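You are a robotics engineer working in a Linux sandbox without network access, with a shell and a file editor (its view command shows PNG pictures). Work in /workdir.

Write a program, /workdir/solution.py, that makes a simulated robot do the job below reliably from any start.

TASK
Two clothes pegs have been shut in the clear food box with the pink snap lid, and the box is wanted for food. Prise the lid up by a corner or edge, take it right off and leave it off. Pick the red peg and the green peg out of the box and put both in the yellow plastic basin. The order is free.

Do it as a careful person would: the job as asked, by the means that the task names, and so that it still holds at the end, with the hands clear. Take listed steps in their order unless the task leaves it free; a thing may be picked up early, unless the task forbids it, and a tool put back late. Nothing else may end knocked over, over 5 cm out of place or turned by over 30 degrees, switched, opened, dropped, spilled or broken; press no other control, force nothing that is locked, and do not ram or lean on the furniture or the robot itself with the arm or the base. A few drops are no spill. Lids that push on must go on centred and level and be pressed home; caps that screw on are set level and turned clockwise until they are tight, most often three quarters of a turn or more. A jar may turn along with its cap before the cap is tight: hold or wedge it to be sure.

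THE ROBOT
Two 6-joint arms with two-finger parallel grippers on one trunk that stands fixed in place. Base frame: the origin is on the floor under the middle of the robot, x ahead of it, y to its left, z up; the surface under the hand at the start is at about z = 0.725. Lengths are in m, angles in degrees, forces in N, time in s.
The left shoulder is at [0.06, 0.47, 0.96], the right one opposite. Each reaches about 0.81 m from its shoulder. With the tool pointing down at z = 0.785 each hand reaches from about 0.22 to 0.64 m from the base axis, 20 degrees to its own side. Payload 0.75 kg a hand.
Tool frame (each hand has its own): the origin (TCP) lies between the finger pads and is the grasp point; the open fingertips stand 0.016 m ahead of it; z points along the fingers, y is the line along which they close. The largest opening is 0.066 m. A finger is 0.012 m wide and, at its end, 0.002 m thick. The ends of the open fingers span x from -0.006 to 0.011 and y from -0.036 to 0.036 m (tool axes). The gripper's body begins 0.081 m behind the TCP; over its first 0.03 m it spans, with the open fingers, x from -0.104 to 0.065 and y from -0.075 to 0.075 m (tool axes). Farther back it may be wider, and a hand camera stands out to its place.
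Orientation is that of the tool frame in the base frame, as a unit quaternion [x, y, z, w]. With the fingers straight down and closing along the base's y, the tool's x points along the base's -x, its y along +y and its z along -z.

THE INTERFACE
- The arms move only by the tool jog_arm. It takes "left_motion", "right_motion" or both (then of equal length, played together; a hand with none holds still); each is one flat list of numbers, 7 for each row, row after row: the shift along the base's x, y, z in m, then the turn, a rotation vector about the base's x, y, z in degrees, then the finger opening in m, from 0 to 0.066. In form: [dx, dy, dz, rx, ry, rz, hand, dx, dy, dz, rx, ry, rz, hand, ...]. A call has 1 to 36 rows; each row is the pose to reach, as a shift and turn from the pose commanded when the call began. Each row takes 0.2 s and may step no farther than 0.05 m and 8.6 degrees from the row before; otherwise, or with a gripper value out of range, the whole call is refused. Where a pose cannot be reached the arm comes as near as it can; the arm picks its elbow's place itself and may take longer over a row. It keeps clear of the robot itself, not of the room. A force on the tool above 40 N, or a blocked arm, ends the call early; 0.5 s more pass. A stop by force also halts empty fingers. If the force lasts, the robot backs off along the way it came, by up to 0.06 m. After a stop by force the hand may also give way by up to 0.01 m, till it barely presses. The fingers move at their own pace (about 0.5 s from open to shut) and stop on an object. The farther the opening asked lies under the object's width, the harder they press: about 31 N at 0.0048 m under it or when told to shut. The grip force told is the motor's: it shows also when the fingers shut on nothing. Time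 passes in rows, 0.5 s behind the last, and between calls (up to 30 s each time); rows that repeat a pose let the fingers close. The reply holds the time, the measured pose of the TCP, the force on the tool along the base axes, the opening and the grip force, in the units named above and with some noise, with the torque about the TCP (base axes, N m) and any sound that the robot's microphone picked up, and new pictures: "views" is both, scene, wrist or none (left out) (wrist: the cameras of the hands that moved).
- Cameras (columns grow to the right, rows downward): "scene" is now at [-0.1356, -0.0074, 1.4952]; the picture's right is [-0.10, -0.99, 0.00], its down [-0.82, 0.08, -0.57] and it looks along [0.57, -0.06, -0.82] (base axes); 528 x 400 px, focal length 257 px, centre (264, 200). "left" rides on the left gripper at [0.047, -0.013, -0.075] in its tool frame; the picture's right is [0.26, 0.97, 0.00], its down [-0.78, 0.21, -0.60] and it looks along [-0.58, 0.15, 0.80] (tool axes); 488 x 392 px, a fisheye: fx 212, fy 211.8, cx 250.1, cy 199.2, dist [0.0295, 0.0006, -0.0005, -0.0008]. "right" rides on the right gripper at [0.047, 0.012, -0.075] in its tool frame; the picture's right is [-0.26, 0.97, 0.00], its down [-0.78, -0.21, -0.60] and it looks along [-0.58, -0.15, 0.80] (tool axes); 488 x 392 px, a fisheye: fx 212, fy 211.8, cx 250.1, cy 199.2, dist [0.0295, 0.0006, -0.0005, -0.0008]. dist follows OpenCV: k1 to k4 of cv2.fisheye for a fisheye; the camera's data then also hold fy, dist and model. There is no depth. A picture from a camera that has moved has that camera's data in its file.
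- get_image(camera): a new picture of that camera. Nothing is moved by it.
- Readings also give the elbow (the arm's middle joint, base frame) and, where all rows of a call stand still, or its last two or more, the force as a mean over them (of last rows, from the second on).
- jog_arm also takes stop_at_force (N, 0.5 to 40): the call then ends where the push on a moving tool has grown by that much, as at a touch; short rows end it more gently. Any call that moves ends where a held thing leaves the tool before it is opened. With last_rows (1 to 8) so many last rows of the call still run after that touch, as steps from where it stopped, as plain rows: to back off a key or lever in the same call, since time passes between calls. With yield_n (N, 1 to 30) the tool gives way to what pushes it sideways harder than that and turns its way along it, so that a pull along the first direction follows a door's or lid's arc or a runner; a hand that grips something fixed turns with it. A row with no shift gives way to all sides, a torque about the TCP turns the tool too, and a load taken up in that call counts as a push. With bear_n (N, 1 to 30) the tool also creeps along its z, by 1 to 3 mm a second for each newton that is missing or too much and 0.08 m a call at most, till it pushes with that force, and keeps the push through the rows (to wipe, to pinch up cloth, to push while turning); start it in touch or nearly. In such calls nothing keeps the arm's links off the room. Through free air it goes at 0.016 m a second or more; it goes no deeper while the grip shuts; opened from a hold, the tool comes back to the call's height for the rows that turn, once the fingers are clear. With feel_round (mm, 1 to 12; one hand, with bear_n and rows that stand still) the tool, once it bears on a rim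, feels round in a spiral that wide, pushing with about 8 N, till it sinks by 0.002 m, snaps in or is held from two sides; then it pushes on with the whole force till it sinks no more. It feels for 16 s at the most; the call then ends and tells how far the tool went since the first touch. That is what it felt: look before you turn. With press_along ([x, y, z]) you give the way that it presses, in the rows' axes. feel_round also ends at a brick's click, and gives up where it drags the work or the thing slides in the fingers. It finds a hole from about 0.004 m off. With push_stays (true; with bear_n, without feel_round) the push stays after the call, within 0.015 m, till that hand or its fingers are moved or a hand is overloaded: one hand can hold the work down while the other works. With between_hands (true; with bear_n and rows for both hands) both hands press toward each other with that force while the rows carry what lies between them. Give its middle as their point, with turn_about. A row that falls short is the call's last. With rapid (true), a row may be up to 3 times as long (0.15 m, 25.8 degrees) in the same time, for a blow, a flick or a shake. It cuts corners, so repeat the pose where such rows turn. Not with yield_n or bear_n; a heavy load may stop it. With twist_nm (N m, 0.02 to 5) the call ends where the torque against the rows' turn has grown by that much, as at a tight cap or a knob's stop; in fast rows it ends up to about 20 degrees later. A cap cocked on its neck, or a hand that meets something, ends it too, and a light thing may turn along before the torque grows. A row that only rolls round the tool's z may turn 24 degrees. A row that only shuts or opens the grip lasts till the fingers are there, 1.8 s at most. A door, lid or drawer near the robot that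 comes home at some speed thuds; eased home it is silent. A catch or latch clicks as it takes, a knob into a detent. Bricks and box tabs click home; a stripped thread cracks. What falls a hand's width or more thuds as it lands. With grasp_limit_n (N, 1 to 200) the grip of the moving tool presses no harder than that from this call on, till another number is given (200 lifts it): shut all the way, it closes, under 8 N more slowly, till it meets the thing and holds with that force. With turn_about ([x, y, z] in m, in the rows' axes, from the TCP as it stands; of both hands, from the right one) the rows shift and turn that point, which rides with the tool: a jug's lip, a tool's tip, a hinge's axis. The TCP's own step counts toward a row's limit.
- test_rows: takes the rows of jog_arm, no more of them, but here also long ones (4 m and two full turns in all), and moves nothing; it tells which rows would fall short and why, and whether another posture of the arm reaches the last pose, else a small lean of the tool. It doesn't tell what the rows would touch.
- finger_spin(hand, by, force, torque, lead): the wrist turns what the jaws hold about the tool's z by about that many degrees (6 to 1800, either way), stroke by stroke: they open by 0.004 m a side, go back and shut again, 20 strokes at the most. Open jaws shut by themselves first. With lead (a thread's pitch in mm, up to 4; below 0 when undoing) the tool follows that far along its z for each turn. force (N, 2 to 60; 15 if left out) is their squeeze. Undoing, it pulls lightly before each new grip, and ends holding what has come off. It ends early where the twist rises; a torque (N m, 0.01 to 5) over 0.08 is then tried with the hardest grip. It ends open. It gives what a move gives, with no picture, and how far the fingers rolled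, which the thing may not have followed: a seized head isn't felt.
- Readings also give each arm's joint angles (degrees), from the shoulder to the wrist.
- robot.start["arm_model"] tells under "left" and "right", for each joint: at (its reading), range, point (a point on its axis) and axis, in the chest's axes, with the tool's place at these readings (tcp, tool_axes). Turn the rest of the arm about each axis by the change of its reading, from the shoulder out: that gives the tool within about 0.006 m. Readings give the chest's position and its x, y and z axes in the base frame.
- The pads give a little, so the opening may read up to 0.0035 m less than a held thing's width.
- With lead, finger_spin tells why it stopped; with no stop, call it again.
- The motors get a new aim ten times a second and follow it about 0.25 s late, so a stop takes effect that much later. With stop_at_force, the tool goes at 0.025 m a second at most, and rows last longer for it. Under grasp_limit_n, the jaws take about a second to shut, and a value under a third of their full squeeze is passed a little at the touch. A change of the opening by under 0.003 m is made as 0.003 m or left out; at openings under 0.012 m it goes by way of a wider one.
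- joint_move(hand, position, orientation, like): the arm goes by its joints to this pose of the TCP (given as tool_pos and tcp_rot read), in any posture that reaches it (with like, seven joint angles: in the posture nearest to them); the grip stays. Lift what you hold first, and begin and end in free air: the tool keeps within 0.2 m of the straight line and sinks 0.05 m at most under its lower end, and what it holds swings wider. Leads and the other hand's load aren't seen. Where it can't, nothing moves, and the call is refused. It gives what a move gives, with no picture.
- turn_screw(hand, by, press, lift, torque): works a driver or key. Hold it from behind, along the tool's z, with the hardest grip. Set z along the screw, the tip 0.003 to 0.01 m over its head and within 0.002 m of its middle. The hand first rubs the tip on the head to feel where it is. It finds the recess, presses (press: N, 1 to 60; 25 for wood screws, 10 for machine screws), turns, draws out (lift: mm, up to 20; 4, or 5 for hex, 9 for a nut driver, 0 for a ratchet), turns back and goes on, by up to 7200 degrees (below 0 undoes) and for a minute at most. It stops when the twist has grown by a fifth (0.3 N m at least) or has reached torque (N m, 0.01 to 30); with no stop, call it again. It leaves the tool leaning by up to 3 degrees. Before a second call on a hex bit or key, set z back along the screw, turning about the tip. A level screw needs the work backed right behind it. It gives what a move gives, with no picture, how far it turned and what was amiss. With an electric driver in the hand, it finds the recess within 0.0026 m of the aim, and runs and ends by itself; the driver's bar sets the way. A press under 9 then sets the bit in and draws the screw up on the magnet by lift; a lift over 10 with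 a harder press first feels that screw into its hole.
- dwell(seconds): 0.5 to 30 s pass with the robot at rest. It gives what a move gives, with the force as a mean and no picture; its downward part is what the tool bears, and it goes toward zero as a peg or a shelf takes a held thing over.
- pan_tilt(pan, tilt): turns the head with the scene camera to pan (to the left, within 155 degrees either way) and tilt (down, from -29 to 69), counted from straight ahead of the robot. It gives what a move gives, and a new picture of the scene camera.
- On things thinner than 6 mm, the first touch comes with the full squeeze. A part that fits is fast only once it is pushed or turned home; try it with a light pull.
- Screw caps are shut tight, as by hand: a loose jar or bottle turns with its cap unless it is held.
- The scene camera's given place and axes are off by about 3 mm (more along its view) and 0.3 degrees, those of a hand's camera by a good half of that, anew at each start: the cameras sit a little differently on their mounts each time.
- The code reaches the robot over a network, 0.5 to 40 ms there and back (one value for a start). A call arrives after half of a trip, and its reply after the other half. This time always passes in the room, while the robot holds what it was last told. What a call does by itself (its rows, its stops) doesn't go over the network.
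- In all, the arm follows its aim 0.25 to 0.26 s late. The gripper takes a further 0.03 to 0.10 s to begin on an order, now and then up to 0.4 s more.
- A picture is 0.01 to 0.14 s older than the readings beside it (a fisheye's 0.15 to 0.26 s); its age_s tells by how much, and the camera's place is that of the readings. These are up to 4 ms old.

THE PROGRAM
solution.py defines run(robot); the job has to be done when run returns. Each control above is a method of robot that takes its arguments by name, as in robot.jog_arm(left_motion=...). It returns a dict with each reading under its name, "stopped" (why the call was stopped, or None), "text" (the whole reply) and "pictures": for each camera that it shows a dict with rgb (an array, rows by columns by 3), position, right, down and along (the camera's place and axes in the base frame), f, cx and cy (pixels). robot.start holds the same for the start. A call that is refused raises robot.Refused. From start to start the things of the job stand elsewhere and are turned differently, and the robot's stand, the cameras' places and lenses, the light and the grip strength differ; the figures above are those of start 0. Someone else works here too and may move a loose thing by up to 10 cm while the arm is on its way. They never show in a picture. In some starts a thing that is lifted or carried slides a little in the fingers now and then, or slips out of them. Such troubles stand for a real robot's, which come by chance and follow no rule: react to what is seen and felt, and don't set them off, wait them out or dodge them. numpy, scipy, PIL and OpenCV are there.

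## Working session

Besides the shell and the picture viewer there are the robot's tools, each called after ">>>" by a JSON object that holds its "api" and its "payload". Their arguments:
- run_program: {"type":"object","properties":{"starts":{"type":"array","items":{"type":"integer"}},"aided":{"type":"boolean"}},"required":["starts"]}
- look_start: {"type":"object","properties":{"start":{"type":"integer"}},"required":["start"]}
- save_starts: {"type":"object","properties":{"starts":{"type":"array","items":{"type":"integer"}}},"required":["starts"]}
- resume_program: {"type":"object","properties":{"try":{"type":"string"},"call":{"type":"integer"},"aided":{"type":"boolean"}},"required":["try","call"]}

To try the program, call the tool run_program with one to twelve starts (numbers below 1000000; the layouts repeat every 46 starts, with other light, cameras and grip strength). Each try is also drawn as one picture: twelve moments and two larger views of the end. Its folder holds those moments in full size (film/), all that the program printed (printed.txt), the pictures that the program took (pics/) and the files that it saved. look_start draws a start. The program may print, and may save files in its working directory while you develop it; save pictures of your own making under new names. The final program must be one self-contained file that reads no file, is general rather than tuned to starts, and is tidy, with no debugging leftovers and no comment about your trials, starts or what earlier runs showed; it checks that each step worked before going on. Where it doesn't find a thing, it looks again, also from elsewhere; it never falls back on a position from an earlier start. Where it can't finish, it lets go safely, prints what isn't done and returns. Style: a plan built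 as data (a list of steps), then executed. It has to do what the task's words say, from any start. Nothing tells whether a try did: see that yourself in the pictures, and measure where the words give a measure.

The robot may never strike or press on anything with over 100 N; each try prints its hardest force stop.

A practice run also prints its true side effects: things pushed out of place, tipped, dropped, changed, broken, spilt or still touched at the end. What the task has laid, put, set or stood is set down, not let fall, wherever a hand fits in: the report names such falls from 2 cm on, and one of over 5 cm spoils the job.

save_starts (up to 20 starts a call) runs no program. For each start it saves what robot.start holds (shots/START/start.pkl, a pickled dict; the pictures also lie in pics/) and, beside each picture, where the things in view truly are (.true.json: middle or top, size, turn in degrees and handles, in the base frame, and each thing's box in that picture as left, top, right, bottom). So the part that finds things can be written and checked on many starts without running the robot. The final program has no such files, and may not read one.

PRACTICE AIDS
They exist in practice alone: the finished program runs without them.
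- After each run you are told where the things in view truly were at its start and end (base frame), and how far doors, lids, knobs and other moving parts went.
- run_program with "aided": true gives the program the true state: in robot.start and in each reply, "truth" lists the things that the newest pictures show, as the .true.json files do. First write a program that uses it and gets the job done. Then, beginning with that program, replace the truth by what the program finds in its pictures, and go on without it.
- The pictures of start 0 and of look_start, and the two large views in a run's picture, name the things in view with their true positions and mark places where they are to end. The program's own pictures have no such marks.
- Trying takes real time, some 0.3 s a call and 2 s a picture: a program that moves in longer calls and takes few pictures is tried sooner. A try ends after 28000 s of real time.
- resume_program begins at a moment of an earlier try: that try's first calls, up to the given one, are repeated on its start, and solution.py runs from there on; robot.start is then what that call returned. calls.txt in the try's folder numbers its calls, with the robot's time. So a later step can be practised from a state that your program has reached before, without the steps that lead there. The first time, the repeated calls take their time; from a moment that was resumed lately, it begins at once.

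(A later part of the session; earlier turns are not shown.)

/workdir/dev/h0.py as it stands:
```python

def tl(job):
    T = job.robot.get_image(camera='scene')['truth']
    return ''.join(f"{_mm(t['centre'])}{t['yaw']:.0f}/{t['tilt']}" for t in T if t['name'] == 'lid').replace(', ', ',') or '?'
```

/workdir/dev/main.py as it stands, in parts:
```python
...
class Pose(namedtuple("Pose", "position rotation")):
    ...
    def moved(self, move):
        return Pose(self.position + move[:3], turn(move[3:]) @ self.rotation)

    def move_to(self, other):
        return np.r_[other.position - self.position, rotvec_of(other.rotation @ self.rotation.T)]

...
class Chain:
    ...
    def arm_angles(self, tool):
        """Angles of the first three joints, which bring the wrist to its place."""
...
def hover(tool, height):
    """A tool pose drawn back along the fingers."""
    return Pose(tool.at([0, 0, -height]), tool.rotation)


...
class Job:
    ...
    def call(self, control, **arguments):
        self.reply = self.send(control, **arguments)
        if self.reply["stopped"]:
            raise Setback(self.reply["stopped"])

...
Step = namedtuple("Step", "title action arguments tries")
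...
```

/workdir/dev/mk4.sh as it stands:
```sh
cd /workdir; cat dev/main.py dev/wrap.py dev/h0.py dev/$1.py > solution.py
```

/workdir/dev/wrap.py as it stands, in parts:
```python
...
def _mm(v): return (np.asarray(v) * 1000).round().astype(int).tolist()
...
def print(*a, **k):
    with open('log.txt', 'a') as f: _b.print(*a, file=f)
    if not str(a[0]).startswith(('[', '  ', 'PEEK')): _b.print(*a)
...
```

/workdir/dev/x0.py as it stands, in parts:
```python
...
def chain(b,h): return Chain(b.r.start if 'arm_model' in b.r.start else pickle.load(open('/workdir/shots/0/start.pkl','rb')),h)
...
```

>>> {"api": "run_program", "payload": {"starts": [100,126,115,119,129,146]}}

```text
start 100: the program ran to its end; ended at 223 s after 171 calls; force stops 0; side effects: food box was pushed out of place; picture: runs/049_start100/film.png
truly, at the start (base frame, m): food box middle [0.4, 0.294, 0.789], turned 90.0 degrees; plastic basin middle [0.409, 0.039, 0.751], turned -100.0 degrees; lid middle [0.4, 0.294, 0.816], turned 90.0 degrees; round chopping board middle [0.42, 0.294, 0.742], turned 90.0 degrees; clothes peg middle [0.601, 0.488, 0.73], turned 90.0 degrees; clothes peg jaw middle [0.601, 0.499, 0.73], turned to -0.0 degrees (shut 0.0, open 26.0)
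truly, at the end (base frame, m): food box middle [0.417, 0.507, 0.754], turned 98.0 degrees; plastic basin middle [0.409, 0.039, 0.751], turned -100.0 degrees; lid middle [0.417, 0.506, 0.781], turned 98.0 degrees; tea cup middle [0.501, -0.569, 0.781], turned 90.0 degrees; tea cup middle [0.508, -0.645, 0.781], turned 90.0 degrees; tea cup middle [0.572, -0.648, 0.781], turned 90.0 degrees; teapot lid middle [0.668, -0.616, 0.888], turned -120.0 degrees; round chopping board middle [0.42, 0.294, 0.742], turned 90.0 degrees; tea tray middle [0.615, -0.5, 0.742], turned 87.0 degrees; teapot middle [0.669, -0.613, 0.818], turned -120.0 degrees; stone pestle middle [0.584, -0.799, 0.8], turned 90.0 degrees
truly, parts that move: clothes peg jaw turns from 0 (shut) to 26 (open) degrees: -0 at the start, -0 to -0 on the way, -0 at the end; clothes peg jaw turns from 0 (shut) to 26 (open) degrees: -0 at the start, -0 to -0 on the way, -0 at the end; clothes peg jaw turns from 0 (shut) to 26 (open) degrees: -0 at the start, -0 to -0 on the way, -0 at the end; clothes peg jaw turns from 0 (shut) to 26 (open) degrees: -0 at the start, -0 to -0 on the way, -0 at the end; clothes peg jaw turns from 0 (shut) to 26 (open) degrees: -0 at the start, -0 to -0 on the way, -0 at the end; clothes peg jaw turns from 0 (shut) to 26 (open) degrees: -0 at the start, -0 to -0 on the way, -0 at the end; clothes peg jaw turns from 0 (shut) to 26 (open) degrees: -0 at the start, -0 to -0 on the way, -0 at the end; clothes peg jaw turns from 0 (shut) to 26 (open) degrees: -0 at the start, -0 to -0 on the way, -0 at the end
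put the green peg in the basin: the left hand does not see the green peg where it was
put the green peg in the basin: the left hand does not see the green peg where it was
put the green peg in the basin: the left hand does not see the green peg where it was
put the green peg in the basin: the left hand does not see the green peg where it was
put the green peg in the basin: the left hand does not see the green peg where it was
put the green peg in the basin: the left hand does not see the green peg where it was
put the green peg in the basin: the left hand does not see the green peg where it was
put the green peg in the basin: the left hand does not see the green peg where it was
Not done: put the green peg in the basin; put the red peg in the basin; check the basin; clear the hands

start 126: the program ran to its end; ended at 241 s after 190 calls; force stops 0; side effects: food box was pushed out of place; picture: runs/049_start126/film.png
truly, at the start (base frame, m): food box middle [0.4, 0.331, 0.789], turned 90.0 degrees; plastic basin middle [0.36, 0.072, 0.751], turned -71.0 degrees; lid middle [0.4, 0.331, 0.816], turned 90.0 degrees; round chopping board middle [0.42, 0.331, 0.742], turned 90.0 degrees; clothes peg middle [0.601, 0.525, 0.73], turned 90.0 degrees; clothes peg jaw middle [0.601, 0.536, 0.73], turned to -0.0 degrees (shut 0.0, open 26.0)
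truly, at the end (base frame, m): food box middle [0.39, 0.53, 0.754], turned 91.0 degrees; plastic basin middle [0.36, 0.072, 0.751], turned -71.0 degrees; lid middle [0.39, 0.53, 0.782], turned 90.0 degrees; tea cup middle [0.508, -0.595, 0.781], turned 90.0 degrees; tea cup middle [0.501, -0.519, 0.781], turned 90.0 degrees; tea cup middle [0.572, -0.598, 0.781], turned 90.0 degrees; garlic clove middle [0.485, -0.72, 0.732], turned 111.0 degrees; garlic clove middle [0.526, -0.722, 0.732], turned 161.0 degrees; round chopping board middle [0.427, 0.32, 0.742], turned 92.0 degrees; teapot lid middle [0.668, -0.566, 0.888], turned -120.0 degrees; stone pestle middle [0.584, -0.749, 0.8], turned 90.0 degrees; garlic clove middle [0.525, -0.756, 0.732], turned -174.0 degrees; clothes peg middle [0.601, 0.525, 0.73], turned 90.0 degrees; teapot middle [0.669, -0.563, 0.818], turned -120.0 degrees; tea tray middle [0.615, -0.45, 0.742], turned 87.0 degrees
truly, parts that move: clothes peg jaw turns from 0 (shut) to 26 (open) degrees: -0 at the start, -0 to -0 on the way, -0 at the end; clothes peg jaw turns from 0 (shut) to 26 (open) degrees: -0 at the start, -0 to -0 on the way, -0 at the end; clothes peg jaw turns from 0 (shut) to 26 (open) degrees: -0 at the start, -0 to -0 on the way, -0 at the end; clothes peg jaw turns from 0 (shut) to 26 (open) degrees: -0 at the start, -0 to -0 on the way, -0 at the end; clothes peg jaw turns from 0 (shut) to 26 (open) degrees: -0 at the start, -0 to -0 on the way, -0 at the end; clothes peg jaw turns from 0 (shut) to 26 (open) degrees: -0 at the start, -0 to -0 on the way, -0 at the end; clothes peg jaw turns from 0 (shut) to 26 (open) degrees: -0 at the start, -0 to -0 on the way, -0 at the end; clothes peg jaw turns from 0 (shut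) to 26 (open) degrees: -0 at the start, -0 to -0 on the way, -0 at the end
put the green peg in the basin: the left hand does not see the green peg where it was
put the green peg in the basin: the left hand does not see the green peg where it was
put the green peg in the basin: the left hand does not see the green peg where it was
put the green peg in the basin: the left hand does not see the green peg where it was
put the green peg in the basin: the left hand does not see the green peg where it was
put the green peg in the basin: the left hand does not see the green peg where it was
put the green peg in the basin: the left hand does not see the green peg where it was
put the green peg in the basin: the left hand does not see the green peg where it was
Not done: put the green peg in the basin; put the red peg in the basin; check the basin; clear the hands

start 115: the program ran to its end; ended at 388 s after 289 calls; force stops 2, the hardest at 40 N; side effects: none; picture: runs/049_start115/film.png
truly, at the start (base frame, m): food box middle [0.582, 0.1, 0.789], turned 90.0 degrees; plastic basin middle [0.651, -0.167, 0.751], turned 65.0 degrees; lid middle [0.582, 0.1, 0.816], turned 90.0 degrees; round chopping board middle [0.602, 0.1, 0.742], turned 90.0 degrees
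truly, at the end (base frame, m): food box middle [0.602, 0.099, 0.789], turned 95.0 degrees; clothes peg middle [0.628, -0.163, 0.745], turned 10.0 degrees; plastic basin middle [0.646, -0.167, 0.751], turned 65.0 degrees; tea cup middle [0.551, -0.569, 0.781], turned 90.0 degrees; tea cup middle [0.558, -0.645, 0.781], turned 90.0 degrees; tea cup middle [0.622, -0.648, 0.781], turned 90.0 degrees; lid middle [0.442, 0.301, 0.73], turned 89.0 degrees; teapot lid middle [0.718, -0.616, 0.888], turned -120.0 degrees; garlic clove middle [0.576, -0.772, 0.732], turned 161.0 degrees; tea tray middle [0.665, -0.5, 0.742], turned 87.0 degrees; stone pestle middle [0.634, -0.799, 0.8], turned 90.0 degrees; teapot middle [0.719, -0.613, 0.818], turned -120.0 degrees
truly, parts that move: clothes peg jaw turns from 0 (shut) to 26 (open) degrees: -0 at the start, -0 to -0 on the way, -0 at the end; clothes peg jaw turns from 0 (shut) to 26 (open) degrees: -0 at the start, -0 to -0 on the way, -0 at the end; clothes peg jaw turns from 0 (shut) to 26 (open) degrees: -0 at the start, -0 to -0 on the way, -0 at the end; clothes peg jaw turns from 0 (shut) to 26 (open) degrees: -0 at the start, -0 to -0 on the way, -0 at the end; clothes peg jaw turns from 0 (shut) to 26 (open) degrees: -0 at the start, -0 to -0 on the way, -0 at the end; clothes peg jaw turns from 0 (shut) to 26 (open) degrees: -0 at the start, -0 to -0 on the way, -0 at the end; clothes peg jaw turns from 0 (shut) to 26 (open) degrees: -0 at the start, -0 to -0 on the way, -0 at the end; clothes peg jaw turns from 0 (shut) to 26 (open) degrees: -0 at the start, -0 to -0 on the way, -0 at the end
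put the green peg in the basin: the fingers did not get the green peg
put the green peg in the basin: the fingers did not get the green peg
put the green peg in the basin: the fingers did not get the green peg
put the green peg in the basin: stopped in row 3 (right hand): the force on the tool passed its limit at 40 N (the readings are from after the stop); the commanded pose is now the measured one
put the green peg in the basin: stopped in row 5 (right hand): the force on the tool passed its limit at 40 N (the readings are from after the stop); the commanded pose is now the measured one
Done: the lid is off and both pegs are in the basin.

start 119: the program ran to its end; ended at 268 s after 207 calls; force stops 1, the hardest at 40 N; side effects: food box was pushed out of place; picture: runs/049_start119/film.png
truly, at the start (base frame, m): food box middle [0.4, 0.184, 0.789], turned 90.0 degrees; plastic basin middle [0.404, -0.126, 0.751], turned -113.0 degrees; lid middle [0.4, 0.184, 0.816], turned 90.0 degrees; round chopping board middle [0.42, 0.184, 0.742], turned 90.0 degrees; clothes peg middle [0.601, 0.378, 0.73], turned 90.0 degrees; clothes peg jaw middle [0.601, 0.389, 0.73], turned to -0.0 degrees (shut 0.0, open 26.0)
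truly, at the end (base frame, m): food box middle [0.453, 0.208, 0.789], turned 74.0 degrees; clothes peg middle [0.406, -0.132, 0.742], turned 147.0 degrees; plastic basin middle [0.399, -0.114, 0.751], turned -113.0 degrees; clothes peg middle [0.401, -0.116, 0.734], turned 75.0 degrees; tea cup middle [0.502, -0.569, 0.781], turned 90.0 degrees; lid middle [0.365, 0.445, 0.73], turned 90.0 degrees; tea cup middle [0.508, -0.645, 0.781], turned 90.0 degrees; tea cup middle [0.573, -0.648, 0.781], turned 90.0 degrees; teapot lid middle [0.668, -0.616, 0.888], turned -120.0 degrees; garlic clove middle [0.527, -0.772, 0.732], turned 161.0 degrees; tea tray middle [0.615, -0.5, 0.742], turned 87.0 degrees; teapot middle [0.67, -0.613, 0.818], turned -120.0 degrees; stone pestle middle [0.584, -0.799, 0.8], turned 90.0 degrees; clothes peg jaw middle [0.601, 0.389, 0.73], turned to -0.0 degrees (shut 0.0, open 26.0); clothes peg middle [0.601, 0.378, 0.73], turned 90.0 degrees
truly, parts that move: clothes peg jaw turns from 0 (shut) to 26 (open) degrees: -0 at the start, -0 to -0 on the way, -0 at the end; clothes peg jaw turns from 0 (shut) to 26 (open) degrees: -0 at the start, -0 to -0 on the way, -0 at the end; clothes peg jaw turns from 0 (shut) to 26 (open) degrees: -0 at the start, -0 to -0 on the way, -0 at the end; clothes peg jaw turns from 0 (shut) to 26 (open) degrees: -0 at the start, -0 to -0 on the way, -0 at the end; clothes peg jaw turns from 0 (shut) to 26 (open) degrees: -0 at the start, -0 to -0 on the way, -0 at the end; clothes peg jaw turns from 0 (shut) to 26 (open) degrees: -0 at the start, -0 to -0 on the way, -0 at the end; clothes peg jaw turns from 0 (shut) to 26 (open) degrees: -0 at the start, -0 to -0 on the way, -0 at the end; clothes peg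 jaw turns from 0 (shut) to 26 (open) degrees: -0 at the start, -0 to -0 on the way, -0 at the end
prise the lid up: the lid did not pop
prise the lid up: stopped in row 1 (left hand): the force on the tool passed its limit at 40 N (the readings are from after the stop); the commanded pose is now the measured one
put the green peg in the basin: the fingers did not get the green peg
Done: the lid is off and both pegs are in the basin.

start 129: the program ran to its end; ended at 402 s after 318 calls; force stops 0; side effects: none; picture: runs/049_start129/film.png
truly, at the start (base frame, m): food box middle [0.462, 0.1, 0.789], turned 90.0 degrees; plastic basin middle [0.393, -0.144, 0.751], turned 68.0 degrees; lid middle [0.462, 0.1, 0.816], turned 90.0 degrees; round chopping board middle [0.482, 0.1, 0.742], turned 90.0 degrees; clothes peg middle [0.663, 0.294, 0.73], turned 90.0 degrees; clothes peg jaw middle [0.663, 0.305, 0.73], turned to -0.0 degrees (shut 0.0, open 26.0)
truly, at the end (base frame, m): food box middle [0.504, 0.102, 0.789], turned 91.0 degrees; clothes peg middle [0.495, 0.095, 0.769], turned 91.0 degrees; plastic basin middle [0.351, -0.212, 0.751], turned 61.0 degrees; clothes peg middle [0.345, -0.203, 0.734], turned 93.0 degrees; tea cup middle [0.451, -0.569, 0.781], turned 90.0 degrees; tea cup middle [0.458, -0.645, 0.781], turned 90.0 degrees; tea cup middle [0.522, -0.648, 0.781], turned 90.0 degrees; teapot lid middle [0.618, -0.616, 0.888], turned -120.0 degrees; garlic clove middle [0.435, -0.77, 0.732], turned 111.0 degrees; tea tray middle [0.565, -0.5, 0.742], turned 87.0 degrees; teapot middle [0.619, -0.613, 0.818], turned -120.0 degrees; lid middle [0.329, 0.318, 0.73], turned 86.0 degrees; garlic clove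 middle [0.434, -0.804, 0.732], turned 136.0 degrees; stone pestle middle [0.534, -0.799, 0.8], turned 90.0 degrees
truly, parts that move: clothes peg jaw turns from 0 (shut) to 26 (open) degrees: -0 at the start, -0 to -0 on the way, -0 at the end; clothes peg jaw turns from 0 (shut) to 26 (open) degrees: -0 at the start, -0 to -0 on the way, -0 at the end; clothes peg jaw turns from 0 (shut) to 26 (open) degrees: -0 at the start, -0 to -0 on the way, -0 at the end; clothes peg jaw turns from 0 (shut) to 26 (open) degrees: -0 at the start, -0 to -0 on the way, -0 at the end; clothes peg jaw turns from 0 (shut) to 26 (open) degrees: -0 at the start, -0 to -0 on the way, -0 at the end; clothes peg jaw turns from 0 (shut) to 26 (open) degrees: -0 at the start, -0 to -0 on the way, -0 at the end; clothes peg jaw turns from 0 (shut) to 26 (open) degrees: -0 at the start, -0 to -0 on the way, -0 at the end; clothes peg jaw turns from 0 (shut) to 26 (open) degrees: -0 at the start, -0 to -0 on the way, -0 at the end
put the green peg in the basin: the fingers did not get the green peg
put the green peg in the basin: the right hand does not see the basin where it was
put the red peg in the basin: the left hand does not see the red peg where it was
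put the red peg in the basin: the fingers did not get the red peg
put the red peg in the basin: the left hand does not see the red peg where it was
put the red peg in the basin: the fingers did not get the red peg
put the red peg in the basin: the fingers did not get the red peg
put the red peg in the basin: the left hand does not see the red peg where it was
put the red peg in the basin: the right hand does not see the red peg where it was
put the red peg in the basin: the fingers did not get the red peg
Not done: put the red peg in the basin; check the basin; clear the hands

start 146: the program ran to its end; ended at 207 s after 165 calls; force stops 0; side effects: none; picture: runs/049_start146/film.png
truly, at the start (base frame, m): food box middle [0.4, 0.294, 0.789], turned 90.0 degrees; plastic basin middle [0.409, 0.039, 0.751], turned -100.0 degrees; lid middle [0.4, 0.294, 0.816], turned 90.0 degrees; round chopping board middle [0.42, 0.294, 0.742], turned 90.0 degrees; clothes peg middle [0.601, 0.488, 0.73], turned 90.0 degrees; clothes peg jaw middle [0.601, 0.499, 0.73], turned to -0.0 degrees (shut 0.0, open 26.0)
truly, at the end (base frame, m): food box middle [0.417, 0.276, 0.789], turned 80.0 degrees; clothes peg middle [0.409, 0.018, 0.734], turned 79.0 degrees; plastic basin middle [0.411, 0.041, 0.751], turned -99.0 degrees; clothes peg middle [0.42, 0.047, 0.734], turned 84.0 degrees; lid middle [0.404, 0.571, 0.73], turned 91.0 degrees; tea cup middle [0.501, -0.569, 0.781], turned 90.0 degrees; tea cup middle [0.508, -0.645, 0.781], turned 90.0 degrees; tea cup middle [0.572, -0.648, 0.781], turned 90.0 degrees; teapot lid middle [0.668, -0.616, 0.888], turned -120.0 degrees; round chopping board middle [0.42, 0.294, 0.742], turned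 90.0 degrees; clothes peg middle [0.601, 0.488, 0.73], turned 90.0 degrees; tea tray middle [0.615, -0.5, 0.742], turned 87.0 degrees; teapot middle [0.669, -0.613, 0.818], turned -120.0 degrees; stone pestle middle [0.584, -0.799, 0.8], turned 90.0 degrees
truly, parts that move: clothes peg jaw turns from 0 (shut) to 26 (open) degrees: -0 at the start, -0 to -0 on the way, -0 at the end; clothes peg jaw turns from 0 (shut) to 26 (open) degrees: -0 at the start, -0 to -0 on the way, -0 at the end; clothes peg jaw turns from 0 (shut) to 26 (open) degrees: -0 at the start, -0 to -0 on the way, -0 at the end; clothes peg jaw turns from 0 (shut) to 26 (open) degrees: -0 at the start, -0 to -0 on the way, -0 at the end; clothes peg jaw turns from 0 (shut) to 26 (open) degrees: -0 at the start, -0 to -0 on the way, -0 at the end; clothes peg jaw turns from 0 (shut) to 26 (open) degrees: -0 at the start, -0 to -0 on the way, -0 at the end; clothes peg jaw turns from 0 (shut) to 26 (open) degrees: -0 at the start, -0 to -0 on the way, -0 at the end; clothes peg jaw turns from 0 (shut) to 26 (open) degrees: -0 at the start, -0 to -0 on the way, -0 at the end
Done: the lid is off and both pegs are in the basin.
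```

```bash
cd /workdir && for s in 100 126; do echo == $s; grep -n "prise_lid\|CLAMP\|pop\|click\|lift_lid\|lay_lid\|shift_box\|FIND.* lid" runs/049_start$s/log.txt | grep -v "travel\|look<" | cut -c1-140 | sed 's/ q  *//; s/<<module>//' | head -75; done
```

```text
== 100
7:   FIND #1 lid ([399, 294, 817], [1.1, -1.7, 0.2], 'moved', [-101, 294, 1]) 0.1
12:   FIND #2 lid ([393, 294, 806], [0.8, 2.2, 0.5], 'moved', [-5, 0, -11]) 0.1
13:[13.4] shift_box<bring_in_reach l [-7, -8, -95] -> [389, 395, 775] F [-2, 2, 5] 0.05
14:[14.5] shift_box<bring_in_reach l [9, 1, 14] -> [390, 395, 777] F [-2, -1, -8] 0.05
15:[17.2] shift_box<bring_in_reach l [-4, -48, -2] -> [390, 348, 777] F [11, 2, -8] 0.05
16:[18.2] slide<shift_box l [0, 17, 0] -> [390, 362, 777] F [5, -1, -8] 0.05
17:[19.3] shift_box<bring_in_reach l [6, 29, 44] -> [394, 390, 818] F [-2, -1, -8] 0.05
23:   FIND #3 lid ([400, 274, 818], [1.2, -1.9, -7.3], 'moved', [-100, 274, 2]) 0.0
30:   FIND #4 lid ([409, 266, 815], [1.5, 2.8, -10.2], 'moved', [9, -8, -3]) 0.0
31:[35.7] prise_lid r [36, 12, -56] -> [381, 189, 840] F [-7, -19, 8] 0.0659
34:   FIND #5 lid ([413, 266, 816], [1.4, 3.0, -10.3], 'moved', [3, 0, 1]) 0.0
35:[38.2] prise_lid r [5, 17, -24] -> [386, 207, 815] F [-6, -22, 8] 0.0659
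36:[39.1] prise_lid r [0, 12, 0] -> [390, 218, 814] F [-7, -26, 10] 0.0659
39:   FIND #6 lid ([389, 259, 817], [-1.0, 2.5, -9.4], 'moved', [-11, -14, -1]) 0.0
40:[41.9] prise_lid l [3, -46, -36] -> [412, 371, 862] F [-1, 0, 6] 0.009
43:   FIND #7 lid ([391, 261, 818], [-0.9, 2.7, -9.7], 'moved', [2, 1, 1]) 0.0
44:[44.9] prise_lid l [-3, -16, -64] -> [407, 354, 796] F [-7, 0, 8] 0.009
45:[45.8] prise_lid l [7, 3, 11] -> [410, 355, 798] F [-4, -2, -8] 0.009
46:[47.0] prise_lid l [-9, -20, -1] -> [409, 343, 798] F [7, 10, -12] 0.0091
47:[47.9] prise_lid l [-3, -6, -1] -> [409, 342, 799] F [6, 14, -11] 0.0092
48:[48.9] prise_lid l [-7, -5, -9] -> [408, 340, 797] F [7, 14, 4] 0.0094
54:  CLAMP [-2. 16.  0.] [[-1.0, 14.0, 8.0], [-7.0, -36.0, 7.0]]
55:[54.0] grip<prise_lid l [0, 0, 0] -> [404, 336, 795] F [2, 14, 5] 0.0217
56:[55.6] grip<prise_lid l [0, 0, 0] -> [404, 335, 795] F [1, 16, 4] 0.03pop 
57:[56.9] jog_both<prise_lid l [3, 5, 1] -> [403, 335, 795] F [1, 11, 3] 0.0305snap 
58:[56.9] jog_both<prise_lid r [4, -4, -7] -> [405, 211, 813] F [4, -1, 2] 0.0659snap 
59:[58.3] slide<prise_lid l [8, 31, 0] -> [403, 356, 795] F [-7, -3, 8] 0.0316
60:[59.2] slide<prise_lid l [5, 8, 0] -> [407, 364, 795] F [-7, -2, 8] 0.0316
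61:[60.8] prise_lid r [-26, -31, 39] -> [365, 187, 833] F [6, 22, -12] 0.0659
70:   FIND #8 lid ([404, 283, 817], [1.1, -1.9, -5.8], 'moved', [-96, 283, 1]) 0.0
75:   FIND #9 lid ([390, 279, 813], [1.7, 3.1, -6.7], 'moved', [-14, -4, -5]) 0.0
76:[80.3] lift_lid<remove_lid l [-17, -35, -64] -> [401, 378, 820] F [4, 2, 4] 0.0316
77:[82.1] lift_lid<remove_lid l [1, -27, 10] -> [398, 352, 819] F [11, 5, -10] 0.0316
78:[83.6] grip<lift_lid l [0, 0, 0] -> [398, 351, 819] F [7, 2, -3] 0.009
79:[85.8] slide<lift_lid l [-1, 0, 60] -> [400, 350, 877] F [11, 2, -11] 0.0085
80:[88.9] lay_lid<remove_lid l [-18, 282, -9] -> [384, 629, 875] F [-10, -12, 2] 0.0085
81:[91.3] lay_lid<remove_lid l [-1, 3, -97] -> [383, 633, 781] F [-4, -4, 9] 0.0094
82:[92.8] grip<lay_lid l [0, 0, 0] -> [382, 634, 779] F [-9, -9, 7] 0.0164
83:[94.7] lay_lid<remove_lid l [4, 0, -7] -> [385, 638, 775] F [2, 12, 11] 0.0189
84:[96.6] lay_lid<remove_lid l [3, -3, -22] -> [389, 634, 742] F [5, 6, -1] 0.0155
85:[97.7] lay_lid<remove_lid l [-3, -3, -4] -> [384, 629, 731] F [9, 11, -7] 0.0151
86:[99.3] grip<lay_lid l [0, 0, 0] -> [383, 626, 735] F [6, 6, 0] 0.0241
87:[100.8] slide<lay_lid l [-2, 27, -4] -> [384, 657, 736] F [-9, -11, 5] 0.026
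93:   FIND #10 lid ([413, 503, 787], [0.7, -0.7, 7.9], 'moved', [-87, 503, 11]) 0.0
105:   FIND #12 lid ([413, 502, 788], [0.7, -0.6, 7.9], 'moved', [-87, 502, 12]) 0.0
127:   FIND #19 lid ([414, 504, 785], [1.2, -0.9, 8.3], 'moved', [-86, 504, 9]) 0.0
143:   FIND #25 lid ([414, 503, 786], [0.9, -0.7, 7.7], 'moved', [-86, 503, 10]) 0.0
159:   FIND #31 lid ([413, 502, 788], [1.0, -0.5, 8.2], 'moved', [-87, 502, 12]) 0.0
175:   FIND #37 lid ([413, 503, 787], [0.9, -0.6, 8.0], 'moved', [-87, 503, 11]) 0.0
191:   FIND #43 lid ([414, 503, 786], [0.8, -0.8, 8.0], 'moved', [-86, 503, 10]) 0.0
207:   FIND #49 lid ([413, 503, 787], [1.0, -0.5, 8.1], 'moved', [-87, 503, 11]) 0.0
== 126
7:   FIND #1 lid ([398, 331, 818], [1.7, -1.1, 1.4], 'moved', [-102, 331, 2]) 0.0
12:   FIND #2 lid ([405, 329, 825], [-2.0, -0.2, -0.2], 'moved', [7, -2, 8]) 0.0
13:[13.4] shift_box<bring_in_reach l [15, -9, -81] -> [404, 427, 789] F [-12, -2, 4] 0.05
14:[14.3] shift_box<bring_in_reach l [6, 2, 13] -> [409, 428, 791] F [-4, -1, -9] 0.05
15:[15.2] shift_box<bring_in_reach l [-5, -1, 0] -> [408, 429, 794] F [8, 2, -10] 0.05
16:[19.5] shift_box<bring_in_reach l [-2, -89, 2] -> [405, 342, 796] F [14, 3, -7] 0.05
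17:[20.4] slide<shift_box l [1, 17, -9] -> [406, 355, 796] F [-9, -2, 3] 0.05
18:[21.6] shift_box<bring_in_reach l [3, 30, 52] -> [406, 385, 836] F [-3, -2, -10] 0.05
24:   FIND #3 lid ([397, 265, 818], [1.5, -1.0, 0.9], 'moved', [-103, 265, 2]) 0.0
31:   FIND #4 lid ([414, 256, 812], [1.7, 3.3, -4.1], 'moved', [18, -10, -6]) 0.1
32:[37.6] prise_lid r [37, 15, -59] -> [392, 181, 831] F [-6, -17, 7] 0.0661
35:   FIND #5 lid ([418, 256, 812], [1.6, 3.3, -4.3], 'moved', [3, 1, 0]) 0.0
36:[39.9] prise_lid r [2, 17, -24] -> [396, 196, 806] F [-6, -20, 8] 0.0661
37:[41.0] prise_lid r [2, 13, 2] -> [399, 209, 806] F [-5, -23, 8] 0.0661
40:   FIND #6 lid ([414, 282, 806], [1.5, -0.8, 1.9], 'moved', [17, 17, -12]) 0.0
41:[43.8] prise_lid l [31, -12, -38] -> [412, 392, 857] F [-10, -2, 7] 0.008
42:[44.7] prise_lid l [0, 1, -2] -> [413, 393, 854] F [-6, -2, 7] 0.008
45:   FIND #7 lid ([412, 280, 804], [1.8, -0.4, 0.9], 'moved', [-2, -3, -2]) 0.0
46:[47.6] prise_lid l [-1, -18, -68] -> [411, 376, 785] F [-7, -1, 10] 0.008
47:[48.5] prise_lid l [7, 2, 13] -> [413, 376, 788] F [-7, -2, -8] 0.008
48:[49.6] prise_lid l [-10, -22, -10] -> [414, 364, 789] F [1, 12, 11] 0.008
49:[50.6] prise_lid l [-1, -6, -1] -> [414, 358, 788] F [2, 12, 4] 0.008
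55:  CLAMP [ 1. 21.  0.] [[2.0, 22.0, 8.0], [-3.0, -26.0, 4.0]]
56:[55.7] grip<prise_lid l [0, 0, 0] -> [414, 356, 787] F [0, 22, 8] 0.022pop 
57:[57.1] jog_both<prise_lid l [6, 11, 1] -> [410, 353, 786] F [1, 4, 4] 0.022
58:[57.1] jog_both<prise_lid r [18, -14, -17] -> [402, 209, 808] F [-1, -7, 3] 0.0661
59:[58.4] slide<prise_lid l [4, 33, 1] -> [409, 380, 787] F [-6, -4, 5] 0.022
60:[59.9] prise_lid r [-29, -29, 38] -> [372, 178, 832] F [6, 21, -10] 0.0661snap 
69:   FIND #8 lid ([404, 266, 818], [1.2, -1.2, 1.0], 'moved', [-96, 266, 2]) 0.0
74:   FIND #9 lid ([398, 269, 820], [0.1, 2.7, 0.6], 'moved', [-6, 3, 2]) 0.1
75:[78.8] shift_box<return_box l [-6, 16, -77] -> [395, 171, 789] F [3, -5, 5] 0.05
76:[79.7] shift_box<return_box l [3, -3, 1] -> [395, 172, 787] F [-10, 10, 3] 0.05
77:[80.6] shift_box<return_box l [2, -2, 2] -> [398, 169, 788] F [-16, 19, 2] 0.05
78:[84.9] shift_box<return_box l [0, 88, 13] -> [395, 257, 791] F [14, -15, -6] 0.05
79:[85.8] slide<shift_box l [-2, -16, -12] -> [397, 244, 791] F [-12, 14, 3] 0.05
80:[87.0] shift_box<return_box l [5, -31, 56] -> [400, 216, 831] F [-2, 3, -6] 0.05
86:   FIND #10 lid ([401, 330, 818], [1.4, -1.4, 7.7], 'moved', [-99, 330, 2]) 0.0
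91:   FIND #11 lid ([415, 337, 825], [-1.5, -2.1, 8.1], 'moved', [14, 7, 7]) 0.1
92:[98.9] lift_lid<remove_lid l [20, -21, -58] -> [398, 434, 824] F [-9, -4, 8] 0.0318
93:[99.8] lift_lid<remove_lid l [6, 4, 11] -> [401, 435, 824] F [-4, -3, -7] 0.0318
94:[100.7] lift_lid<remove_lid l [-1, 0, 2] -> [402, 435, 827] F [-4, -4, -8] 0.0318
95:[102.4] lift_lid<remove_lid l [-1, -31, 1] -> [405, 410, 830] F [10, 7, -11] 0.0318
96:[103.3] lift_lid<remove_lid l [-5, -4, -11] -> [403, 406, 828] F [5, 4, 3] 0.0318
97:[104.2] lift_lid<remove_lid l [3, 3, -1] -> [403, 406, 825] F [-7, -4, 6] 0.0318
98:[105.8] grip<lift_lid l [0, 0, 0] -> [403, 406, 825] F [-8, -6, 7] 0.0091
99:[107.7] slide<lift_lid l [-1, 0, 68] -> [403, 408, 884] F [12, 4, -12] 0.0084
100:[110.7] lay_lid<remove_lid l [-1, 253, -8] -> [400, 658, 879] F [-13, -16, 3] 0.0084
101:[113.0] lay_lid<remove_lid l [-1, 0, -92] -> [398, 659, 791] F [-12, -12, 10] 0.0098
102:[113.9] lay_lid<remove_lid l [6, 4, 11] -> [399, 660, 789] F [-1, 2, -4] 0.0098
103:[114.8] lay_lid<remove_lid l [0, -2, 3] -> [400, 660, 789] F [9, 14, -8] 0.0098
104:[116.3] grip<lay_lid l [0, 0, 0] -> [401, 660, 788] F [13, 16, -10] 0.0157
105:[117.7] lay_lid<remove_lid l [0, -2, -13] -> [403, 663, 784] F [9, 16, 3] 0.0171
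106:[119.5] lay_lid<remove_lid l [1, -2, -20] -> [407, 665, 767] F [4, 6, 5] 0.0157
107:[121.0] lay_lid<remove_lid l [-1, -3, -8] -> [401, 657, 742] F [12, 13, -10] 0.0157
108:[122.5] grip<lay_lid l [0, 0, 0] -> [400, 656, 742] F [8, 8, -7] 0.0259
109:[124.0] slide<lay_lid l [-4, 25, -7] -> [400, 682, 749] F [-12, -15, 6] 0.0259
115:   FIND #12 lid ([390, 531, 781], [1.6, 0.1, 2.1], 'moved', [-110, 531, 5]) 0.0
127:   FIND #14 lid ([390, 531, 782], [1.8, 0.3, 2.4], 'moved', [-110, 531, 6]) 0.0
149:   FIND #21 lid ([390, 531, 782], [1.5, 0.3, 2.0], 'moved', [-110, 531, 6]) 0.0
165:   FIND #27 lid ([388, 529, 784], [1.1, -0.1, 1.2], 'moved', [-112, 529, 8]) 0.0
181:   FIND #33 lid ([390, 530, 782], [1.4, 0.2, 1.7], 'moved', [-110, 530, 6]) 0.0
197:   FIND #39 lid ([389, 530, 783], [1.7, 0.5, 2.1], 'moved', [-111, 530, 7]) 0.0
213:   FIND #45 lid ([388, 529, 785], [1.5, 0.3, 2.0], 'moved', [-112, 529, 9]) 0.0
229:   FIND #51 lid ([389, 530, 782], [2.0, 0.4, 2.4], 'moved', [-111, 530, 6]) 0.0
```

```bash
cd /workdir && grep -l "snap" runs/*/log.txt | head -30; grep -h -B3 -A1 "snap" runs/04[0-8]*/log.txt | cut -c1-140 | head -40; ls runs/049_start126/film runs/049_start100/film; sed -n 50,62p runs/049_start126/log.txt; grep -rn "snap" runs/0[0-3]*/printed.txt | cut -c1-200 | head
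```

```text
runs/048_start28/log.txt
runs/049_start100/log.txt
runs/049_start126/log.txt
[36.7] jog_both<prise_lid l [8, 16, 0] -> [458, 312, 783] F [0, 1, 2] 0.0223 q   
[36.7] jog_both<prise_lid r [21, -18, -21] -> [429, 198, 810] F [6, 15, -1] 0.0659 q   
[38.2] slide<prise_lid l [5, 32, 1] -> [458, 342, 782] F [-9, -3, 7] 0.0225 q   
[39.8] prise_lid<<module> r [-28, -29, 40] -> [402, 168, 830] F [8, 22, -10] 0.0659 q  snap 
[41.5] travel<park l [-3, 0, 166] -> [457, 343, 941] F [1, 0, -8] 0.0225 q   
runs/049_start100/film:
00_0s.png
01_30s.png
02_74s.png
03_107s.png
04_122s.png
05_141s.png
06_166s.png
07_182s.png
08_195s.png
09_200s.png
10_212s.png
11_223s.png

runs/049_start126/film:
00_0s.png
01_27s.png
02_72s.png
03_104s.png
04_141s.png
05_161s.png
06_186s.png
07_202s.png
08_214s.png
09_218s.png
10_230s.png
11_241s.png
[51.5] relax<clamp_box r [2, 1, 9] -> [398, 211, 809] F [-6, -20, 5] 0.0661 q   
[52.8] jog_both<clamp_box l [-3, -5, -1] -> [413, 355, 788] F [-3, 13, 10] 0.008 q   
[52.8] jog_both<clamp_box r [-9, 7, 8] -> [397, 212, 809] F [3, 6, -3] 0.0661 q   
[54.1] jog_both<clamp_box l [-3, -5, -1] -> [413, 356, 787] F [2, 22, 8] 0.008 q   
[54.1] jog_both<clamp_box r [-9, 7, 9] -> [398, 213, 815] F [-3, -26, 4] 0.0661 q   
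  CLAMP [ 1. 21.  0.] [[2.0, 22.0, 8.0], [-3.0, -26.0, 4.0]]
[55.7] grip<prise_lid l [0, 0, 0] -> [414, 356, 787] F [0, 22, 8] 0.022 q  pop 
[57.1] jog_both<prise_lid l [6, 11, 1] -> [410, 353, 786] F [1, 4, 4] 0.022 q   
[57.1] jog_both<prise_lid r [18, -14, -17] -> [402, 209, 808] F [-1, -7, 3] 0.0661 q   
[58.4] slide<prise_lid l [4, 33, 1] -> [409, 380, 787] F [-6, -4, 5] 0.022 q   
[59.9] prise_lid<<module> r [-29, -29, 38] -> [372, 178, 832] F [6, 21, -10] 0.0661 q  snap 
[61.7] travel<park l [-3, -1, 160] -> [412, 381, 941] F [8, 4, -7] 0.022 q   
[65.2] travel<park l JM -> [315, 569, 963] F [0, -1, -9] 0.022 q [-21, -12, 119, 0, 75, -22]  
```

```bash
cd /workdir && grep -n " 5[4-9]\.[0-9] s\| 6[01]\.[0-9] s" runs/049_start126/calls.txt runs/049_start100/calls.txt; head -3 runs/049_start126/calls.txt; cat > dev/h6.py <<'E'
def tb(job):
    T = job.robot.get_image(camera='scene')['truth']; T += job.robot.get_image(camera='right')['truth']; T += job.robot.get_image(camera='left')['truth']
    D = {t['name']: t for t in T}
    return ' '.join(f"{n[-3:]}{np.round(np.array(D[n]['centre'])*1000,1).tolist()}{D[n]['yaw']:.0f}/{D[n]['tilt']}" for n in ('lid', 'food box') if n in D).replace(', ', ',')
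def test(job):
    job.left.opening = 0.022; r = job.right
    print(tb(job), _mm(r.tip), r.angles)
    start = r.tool; move = start.move_to(hover(start, 0.05))
    change = r.chain.arm_angles(start.moved(move)) - r.chain.arm_angles(start)
    print('change', change)
    step = np.array([-0.029, -0.029, 0.038]) / 8
    for k in range(8):
        job.call('jog_arm', right_motion=[*step, 0, 0, 0, 0.066])
        print(tb(job), _mm(r.tip), r.angles, job.reply.get('heard'))
        if job.reply.get('heard'): print(job.reply['text'][-300:])
PLAN = [Step("test", test, (), 1)]
E
sh dev/mk4.sh h6
```

```text
runs/049_start126/calls.txt:43:43 54.1 s jog_arm
runs/049_start126/calls.txt:44:44 55.7 s jog_arm
runs/049_start126/calls.txt:45:45 57.1 s jog_arm
runs/049_start126/calls.txt:46:46 58.4 s jog_arm
runs/049_start126/calls.txt:47:47 59.9 s jog_arm
runs/049_start126/calls.txt:48:48 61.7 s jog_arm
runs/049_start100/calls.txt:43:43 54.0 s jog_arm
runs/049_start100/calls.txt:44:44 55.6 s jog_arm
runs/049_start100/calls.txt:45:45 56.9 s jog_arm
runs/049_start100/calls.txt:46:46 58.3 s jog_arm
runs/049_start100/calls.txt:47:47 59.2 s jog_arm
runs/049_start100/calls.txt:48:48 60.8 s jog_arm
1 1.2 s joint_move
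2 2.1 s jog_arm
3 4.6 s joint_move
```

>>> {"api": "resume_program", "payload": {"try": "049_start126", "call": 46, "aided": true}}

```text
start 126: the program ran to its end; ended at 65 s after 35 calls; force stops 0; side effects: food box was pushed out of place; picture: runs/050_start126/film.png
truly, at the start (base frame, m): food box middle [0.4, 0.331, 0.789], turned 90.0 degrees; plastic basin middle [0.36, 0.072, 0.751], turned -71.0 degrees; lid middle [0.4, 0.331, 0.816], turned 90.0 degrees; round chopping board middle [0.42, 0.331, 0.742], turned 90.0 degrees; clothes peg middle [0.601, 0.525, 0.73], turned 90.0 degrees; clothes peg jaw middle [0.601, 0.536, 0.73], turned to -0.0 degrees (shut 0.0, open 26.0)
truly, at the end (base frame, m): food box middle [0.405, 0.267, 0.789], turned 91.0 degrees; plastic basin middle [0.36, 0.072, 0.751], turned -71.0 degrees; round chopping board middle [0.427, 0.32, 0.742], turned 92.0 degrees; clothes peg jaw middle [0.42, 0.292, 0.769], turned to -0.0 degrees (shut 0.0, open 26.0); lid middle [0.405, 0.267, 0.817], turned 90.0 degrees; clothes peg middle [0.601, 0.525, 0.73], turned 90.0 degrees; clothes peg jaw middle [0.601, 0.536, 0.73], turned to -0.0 degrees (shut 0.0, open 26.0)
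truly, parts that move: clothes peg jaw turns from 0 (shut) to 26 (open) degrees: -0 at the start, -0 to -0 on the way, -0 at the end; clothes peg jaw turns from 0 (shut) to 26 (open) degrees: -0 at the start, -0 to -0 on the way, -0 at the end; clothes peg jaw turns from 0 (shut) to 26 (open) degrees: -0 at the start, -0 to -0 on the way, -0 at the end
lid[405.0,266.0,817.0]90/0 box[405.0,267.0,789.0]91/0 [401, 209, 808] [ 68.4  68.6  39.1 -47.7  23.9 -87.2]
change [  1.557 -13.794  22.731]
lid[404.0,266.0,818.0]90/1 box[405.0,267.0,789.0]91/0 [398, 205, 806] [ 68.5  67.   42.8 -50.4  22.8 -83.9] None
lid[404.0,266.0,820.0]90/3 box[405.0,267.0,789.0]91/0 [395, 201, 806] [ 68.6  65.6  45.2 -51.6  22.7 -82.7] None
lid[405.0,266.0,820.0]90/3 box[405.0,267.0,789.0]91/0 [391, 196, 806] [ 68.8  64.   48.2 -54.   22.2 -80.1] None
lid[405.0,267.0,817.0]90/0 box[405.0,267.0,789.0]91/0 [387, 192, 808] [ 69.   62.4  51.  -55.9  21.9 -78.1] None
lid[405.0,267.0,817.0]90/0 box[405.0,267.0,789.0]91/0 [383, 189, 813] [ 69.3  60.6  53.6 -57.8  21.7 -75.9] None
lid[405.0,267.0,817.0]90/0 box[405.0,267.0,789.0]91/0 [379, 186, 818] [ 69.6  59.1  55.8 -59.6  21.6 -73.8] None
lid[405.0,267.0,817.0]90/0 box[405.0,267.0,789.0]91/0 [376, 182, 824] [ 69.8  57.4  58.  -61.   21.5 -72.3] None
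lid[405.0,267.0,817.0]90/0 box[405.0,267.0,789.0]91/0 [373, 179, 829] [ 70.   55.9  60.  -62.3  21.4 -70.8] None
Done: the lid is off and both pegs are in the basin.
```

```bash
cd /workdir && for s in 119; do echo == $s; grep -n "prise_lid\|CLAMP\|pop\|snap\|FIND.* lid\|^prise" runs/049_start$s/log.txt | grep -v "travel\|look<" | cut -c1-130 | sed 's/ q  *//; s/<<module>//' | head -90; done; grep -A6 "CLAMP" runs/049_start1{15,29,46}/log.txt | cut -c1-130 | sed 's/ q  *//'
```

```text
== 119
7:   FIND #1 lid ([397, 183, 818], [0.8, -1.8, 0.9], 'moved', [-103, 183, 2]) 0.0
14:   FIND #2 lid ([413, 177, 825], [2.5, 3.2, -3.4], 'moved', [15, -6, 7]) 0.0
15:[18.6] prise_lid r [37, 15, -52] -> [401, 92, 854] F [-10, -12, 6] 0.066
16:[19.5] prise_lid r [2, 4, 26] -> [402, 94, 857] F [-4, -3, -6] 0.066
19:   FIND #3 lid ([417, 176, 827], [2.3, 3.3, -3.5], 'moved', [4, 0, 1]) 0.1
20:[21.9] prise_lid r [-2, 13, -47] -> [402, 107, 833] F [-8, -15, 8] 0.066
21:[22.8] prise_lid r [3, 2, 0] -> [404, 110, 832] F [-10, -13, 6] 0.066
22:[23.7] prise_lid r [0, 12, 0] -> [405, 122, 833] F [-10, -16, 6] 0.066
25:   FIND #4 lid ([399, 187, 807], [0.9, 1.0, -0.5], 'moved', [2, 4, -11]) 0.1
26:[26.5] prise_lid l [25, -26, -35] -> [403, 298, 857] F [-9, 2, 7] 0.0089
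27:[27.4] prise_lid l [2, 2, -2] -> [405, 299, 854] F [-9, -1, 8] 0.0089
30:   FIND #5 lid ([400, 187, 808], [1.0, 1.1, -0.5], 'moved', [1, 0, 1]) 0.0
31:[30.4] prise_lid l [-3, -17, -66] -> [403, 283, 787] F [-5, 1, 11] 0.0089
32:[31.3] prise_lid l [-3, 1, 2] -> [403, 283, 790] F [3, -1, 6] 0.0089
33:[32.5] prise_lid l [8, -21, 13] -> [404, 265, 793] F [-8, 3, -8] 0.0089
34:[33.4] prise_lid l [-10, 2, -15] -> [404, 266, 789] F [5, 1, 6] 0.0089
46:  CLAMP [ 0. 20.  0.] [[-1.0, 21.0, 1.0], [-1.0, -22.0, 1.0]]
47:[42.6] grip<prise_lid l [0, 0, 0] -> [405, 265, 787] F [0, 18, 0] 0.0228
48:[44.1] grip<prise_lid l [0, 0, 0] -> [405, 265, 786] F [-1, 18, 0] 0.032
49:[45.9] grip<prise_lid l [0, 0, 0] -> [405, 265, 788] F [-2, 22, 3] 0.0409
50:[47.2] jog_both<prise_lid l [9, 18, -3] -> [403, 264, 789] F [2, -2, 1] 0.0429
51:[47.2] jog_both<prise_lid r [24, -24, -24] -> [407, 125, 837] F [6, 10, -2] 0.066
52:[48.6] slide<prise_lid l [0, 31, 0] -> [405, 294, 789] F [6, -1, 2] 0.0439
53:[50.1] prise_lid r [-8, -43, 34] -> [400, 81, 856] F [12, 16, -8] 0.066
54:prise the lid up: the lid did not pop
64:   FIND #6 lid ([413, 196, 818], [0.7, -1.5, 0.9], 'moved', [-87, 196, 2]) 0.0
71:   FIND #7 lid ([428, 190, 826], [2.7, 3.3, -2.9], 'moved', [15, -5, 8]) 0.1
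72:[75.6] prise_lid r [37, 14, -52] -> [419, 107, 858] F [-11, -12, 6] 0.066
75:   FIND #8 lid ([432, 190, 827], [2.4, 3.4, -3.0], 'moved', [3, 0, 1]) 0.1
76:[78.0] prise_lid r [-1, 17, -26] -> [419, 122, 831] F [-11, -15, 6] 0.066
77:[79.1] prise_lid r [2, 12, 0] -> [421, 135, 832] F [-10, -18, 7] 0.066
80:   FIND #9 lid ([415, 199, 807], [0.8, 1.0, -0.3], 'moved', [2, 3, -11]) 0.0
81:[81.8] prise_lid l [23, -27, -35] -> [417, 310, 855] F [-9, 1, 8] 0.0079
82:[82.9] prise_lid l [3, 1, 0] -> [420, 310, 854] F [-8, -1, 5] 0.0079
85:   FIND #10 lid ([417, 198, 807], [1.0, 1.0, -0.1], 'moved', [1, -1, 1]) 0.0
86:[85.8] prise_lid l [0, -17, -67] -> [421, 295, 787] F [-6, 1, 10] 0.0079
87:[87.0] prise_lid l [-4, -19, -2] -> [420, 276, 786] F [3, 0, 6] 0.0079
99:  CLAMP [ 1. 20.  0.] [[-1.0, 21.0, 1.0], [-1.0, -19.0, 1.0]]
100:[96.2] grip<prise_lid l [0, 0, 0] -> [423, 276, 785] F [1, 22, 1] 0.0215
101:[97.7] grip<prise_lid l [0, 0, 0] -> [422, 276, 784] F [0, 21, -1] 0.0304
102:[98.5] grip<prise_lid l [0, 0, 0] -> [425, 277, 789] F [-3, 4, 6] 0.0419pop stopped in row 1 (left hand): the force on the
103:prise the lid up: stopped in row 1 (left hand): the force on the tool passed its limit at 40 N (the readings are from after th
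114:   FIND #11 lid ([426, 204, 818], [0.6, -1.4, 3.0], 'moved', [-74, 204, 2]) 0.0
119:   FIND #12 lid ([426, 202, 821], [-0.9, 0.1, 0.7], 'moved', [0, -1, 3]) 0.0
138:   FIND #13 lid ([354, 437, 745], [-0.9, 1.6, -0.9], 'moved', [-146, 437, -31]) 0.0
172:   FIND #17 lid ([354, 437, 745], [-0.9, 2.1, -0.4], 'moved', [-146, 437, -31]) 0.0
runs/049_start115/log.txt:  CLAMP [ 0. 18.  0.] [[-13.0, 25.0, 8.0], [-12.0, -30.0, 6.0]]
runs/049_start115/log.txt-[38.2] grip<prise_lid l [0, 0, 0] -> [601, 185, 796] F [-11, 25, 8] 0.0205pop 
runs/049_start115/log.txt-[39.6] jog_both<prise_lid l [16, 37, -8] -> [600, 186, 795] F [7, 0, 3] 0.0218
runs/049_start115/log.txt-[39.6] jog_both<prise_lid r [30, -37, -18] -> [578, 50, 824] F [7, 5, 0] 0.0659
runs/049_start115/log.txt-[41.0] slide<prise_lid l [4, 32, 17] -> [597, 216, 791] F [15, -4, -14] 0.0218
runs/049_start115/log.txt-[42.5] prise_lid<<module> r [-18, -36, 40] -> [555, 17, 843] F [16, 12, -8] 0.0659
runs/049_start115/log.txt-[44.2] travel<park l [-1, 0, 148] -> [600, 216, 936] F [-3, 1, -9] 0.0218
--
runs/049_start129/log.txt:  CLAMP [ 1. 18.  0.] [[-3.0, 21.0, -7.0], [-10.0, -29.0, 3.0]]
runs/049_start129/log.txt-[38.7] grip<prise_lid l [0, 0, 0] -> [491, 192, 798] F [-4, 23, -7] 0.0214pop 
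runs/049_start129/log.txt-[40.2] jog_both<prise_lid l [7, 18, -7] -> [491, 192, 799] F [3, 4, -5] 0.0216
runs/049_start129/log.txt-[40.2] jog_both<prise_lid r [17, -20, -13] -> [466, 40, 820] F [2, -3, 2] 0.0659
runs/049_start129/log.txt-[41.5] slide<prise_lid l [-3, 33, -1] -> [483, 215, 796] F [10, -4, -13] 0.0218
runs/049_start129/log.txt-[42.4] slide<prise_lid l [5, 7, 3] -> [489, 222, 801] F [8, -2, -13] 0.0218
runs/049_start129/log.txt-[44.0] prise_lid<<module> r [-6, -41, 38] -> [451, 5, 844] F [13, 13, -9] 0.0659
--
runs/049_start146/log.txt:  CLAMP [-2. 20.  0.] [[-1.0, 19.0, -10.0], [-2.0, -26.0, 4.0]]
runs/049_start146/log.txt-[55.2] grip<prise_lid l [0, 0, 0] -> [396, 342, 797] F [-2, 15, -8] 0.0203pop 
runs/049_start146/log.txt-[56.6] jog_both<prise_lid l [9, 14, 2] -> [394, 341, 797] F [-5, -1, -7] 0.022
runs/049_start146/log.txt-[56.6] jog_both<prise_lid r [22, -18, -24] -> [396, 216, 810] F [0, 1, -2] 0.0661
runs/049_start146/log.txt-[58.0] slide<prise_lid l [2, 32, 0] -> [395, 371, 799] F [-4, -4, -6] 0.0217
runs/049_start146/log.txt-[59.5] prise_lid<<module> r [-30, -32, 34] -> [365, 185, 828] F [8, 19, -13] 0.0661
runs/049_start146/log.txt-[61.3] travel<park l [-4, -1, 138] -> [393, 371, 935] F [0, -1, -10] 0.0217
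```

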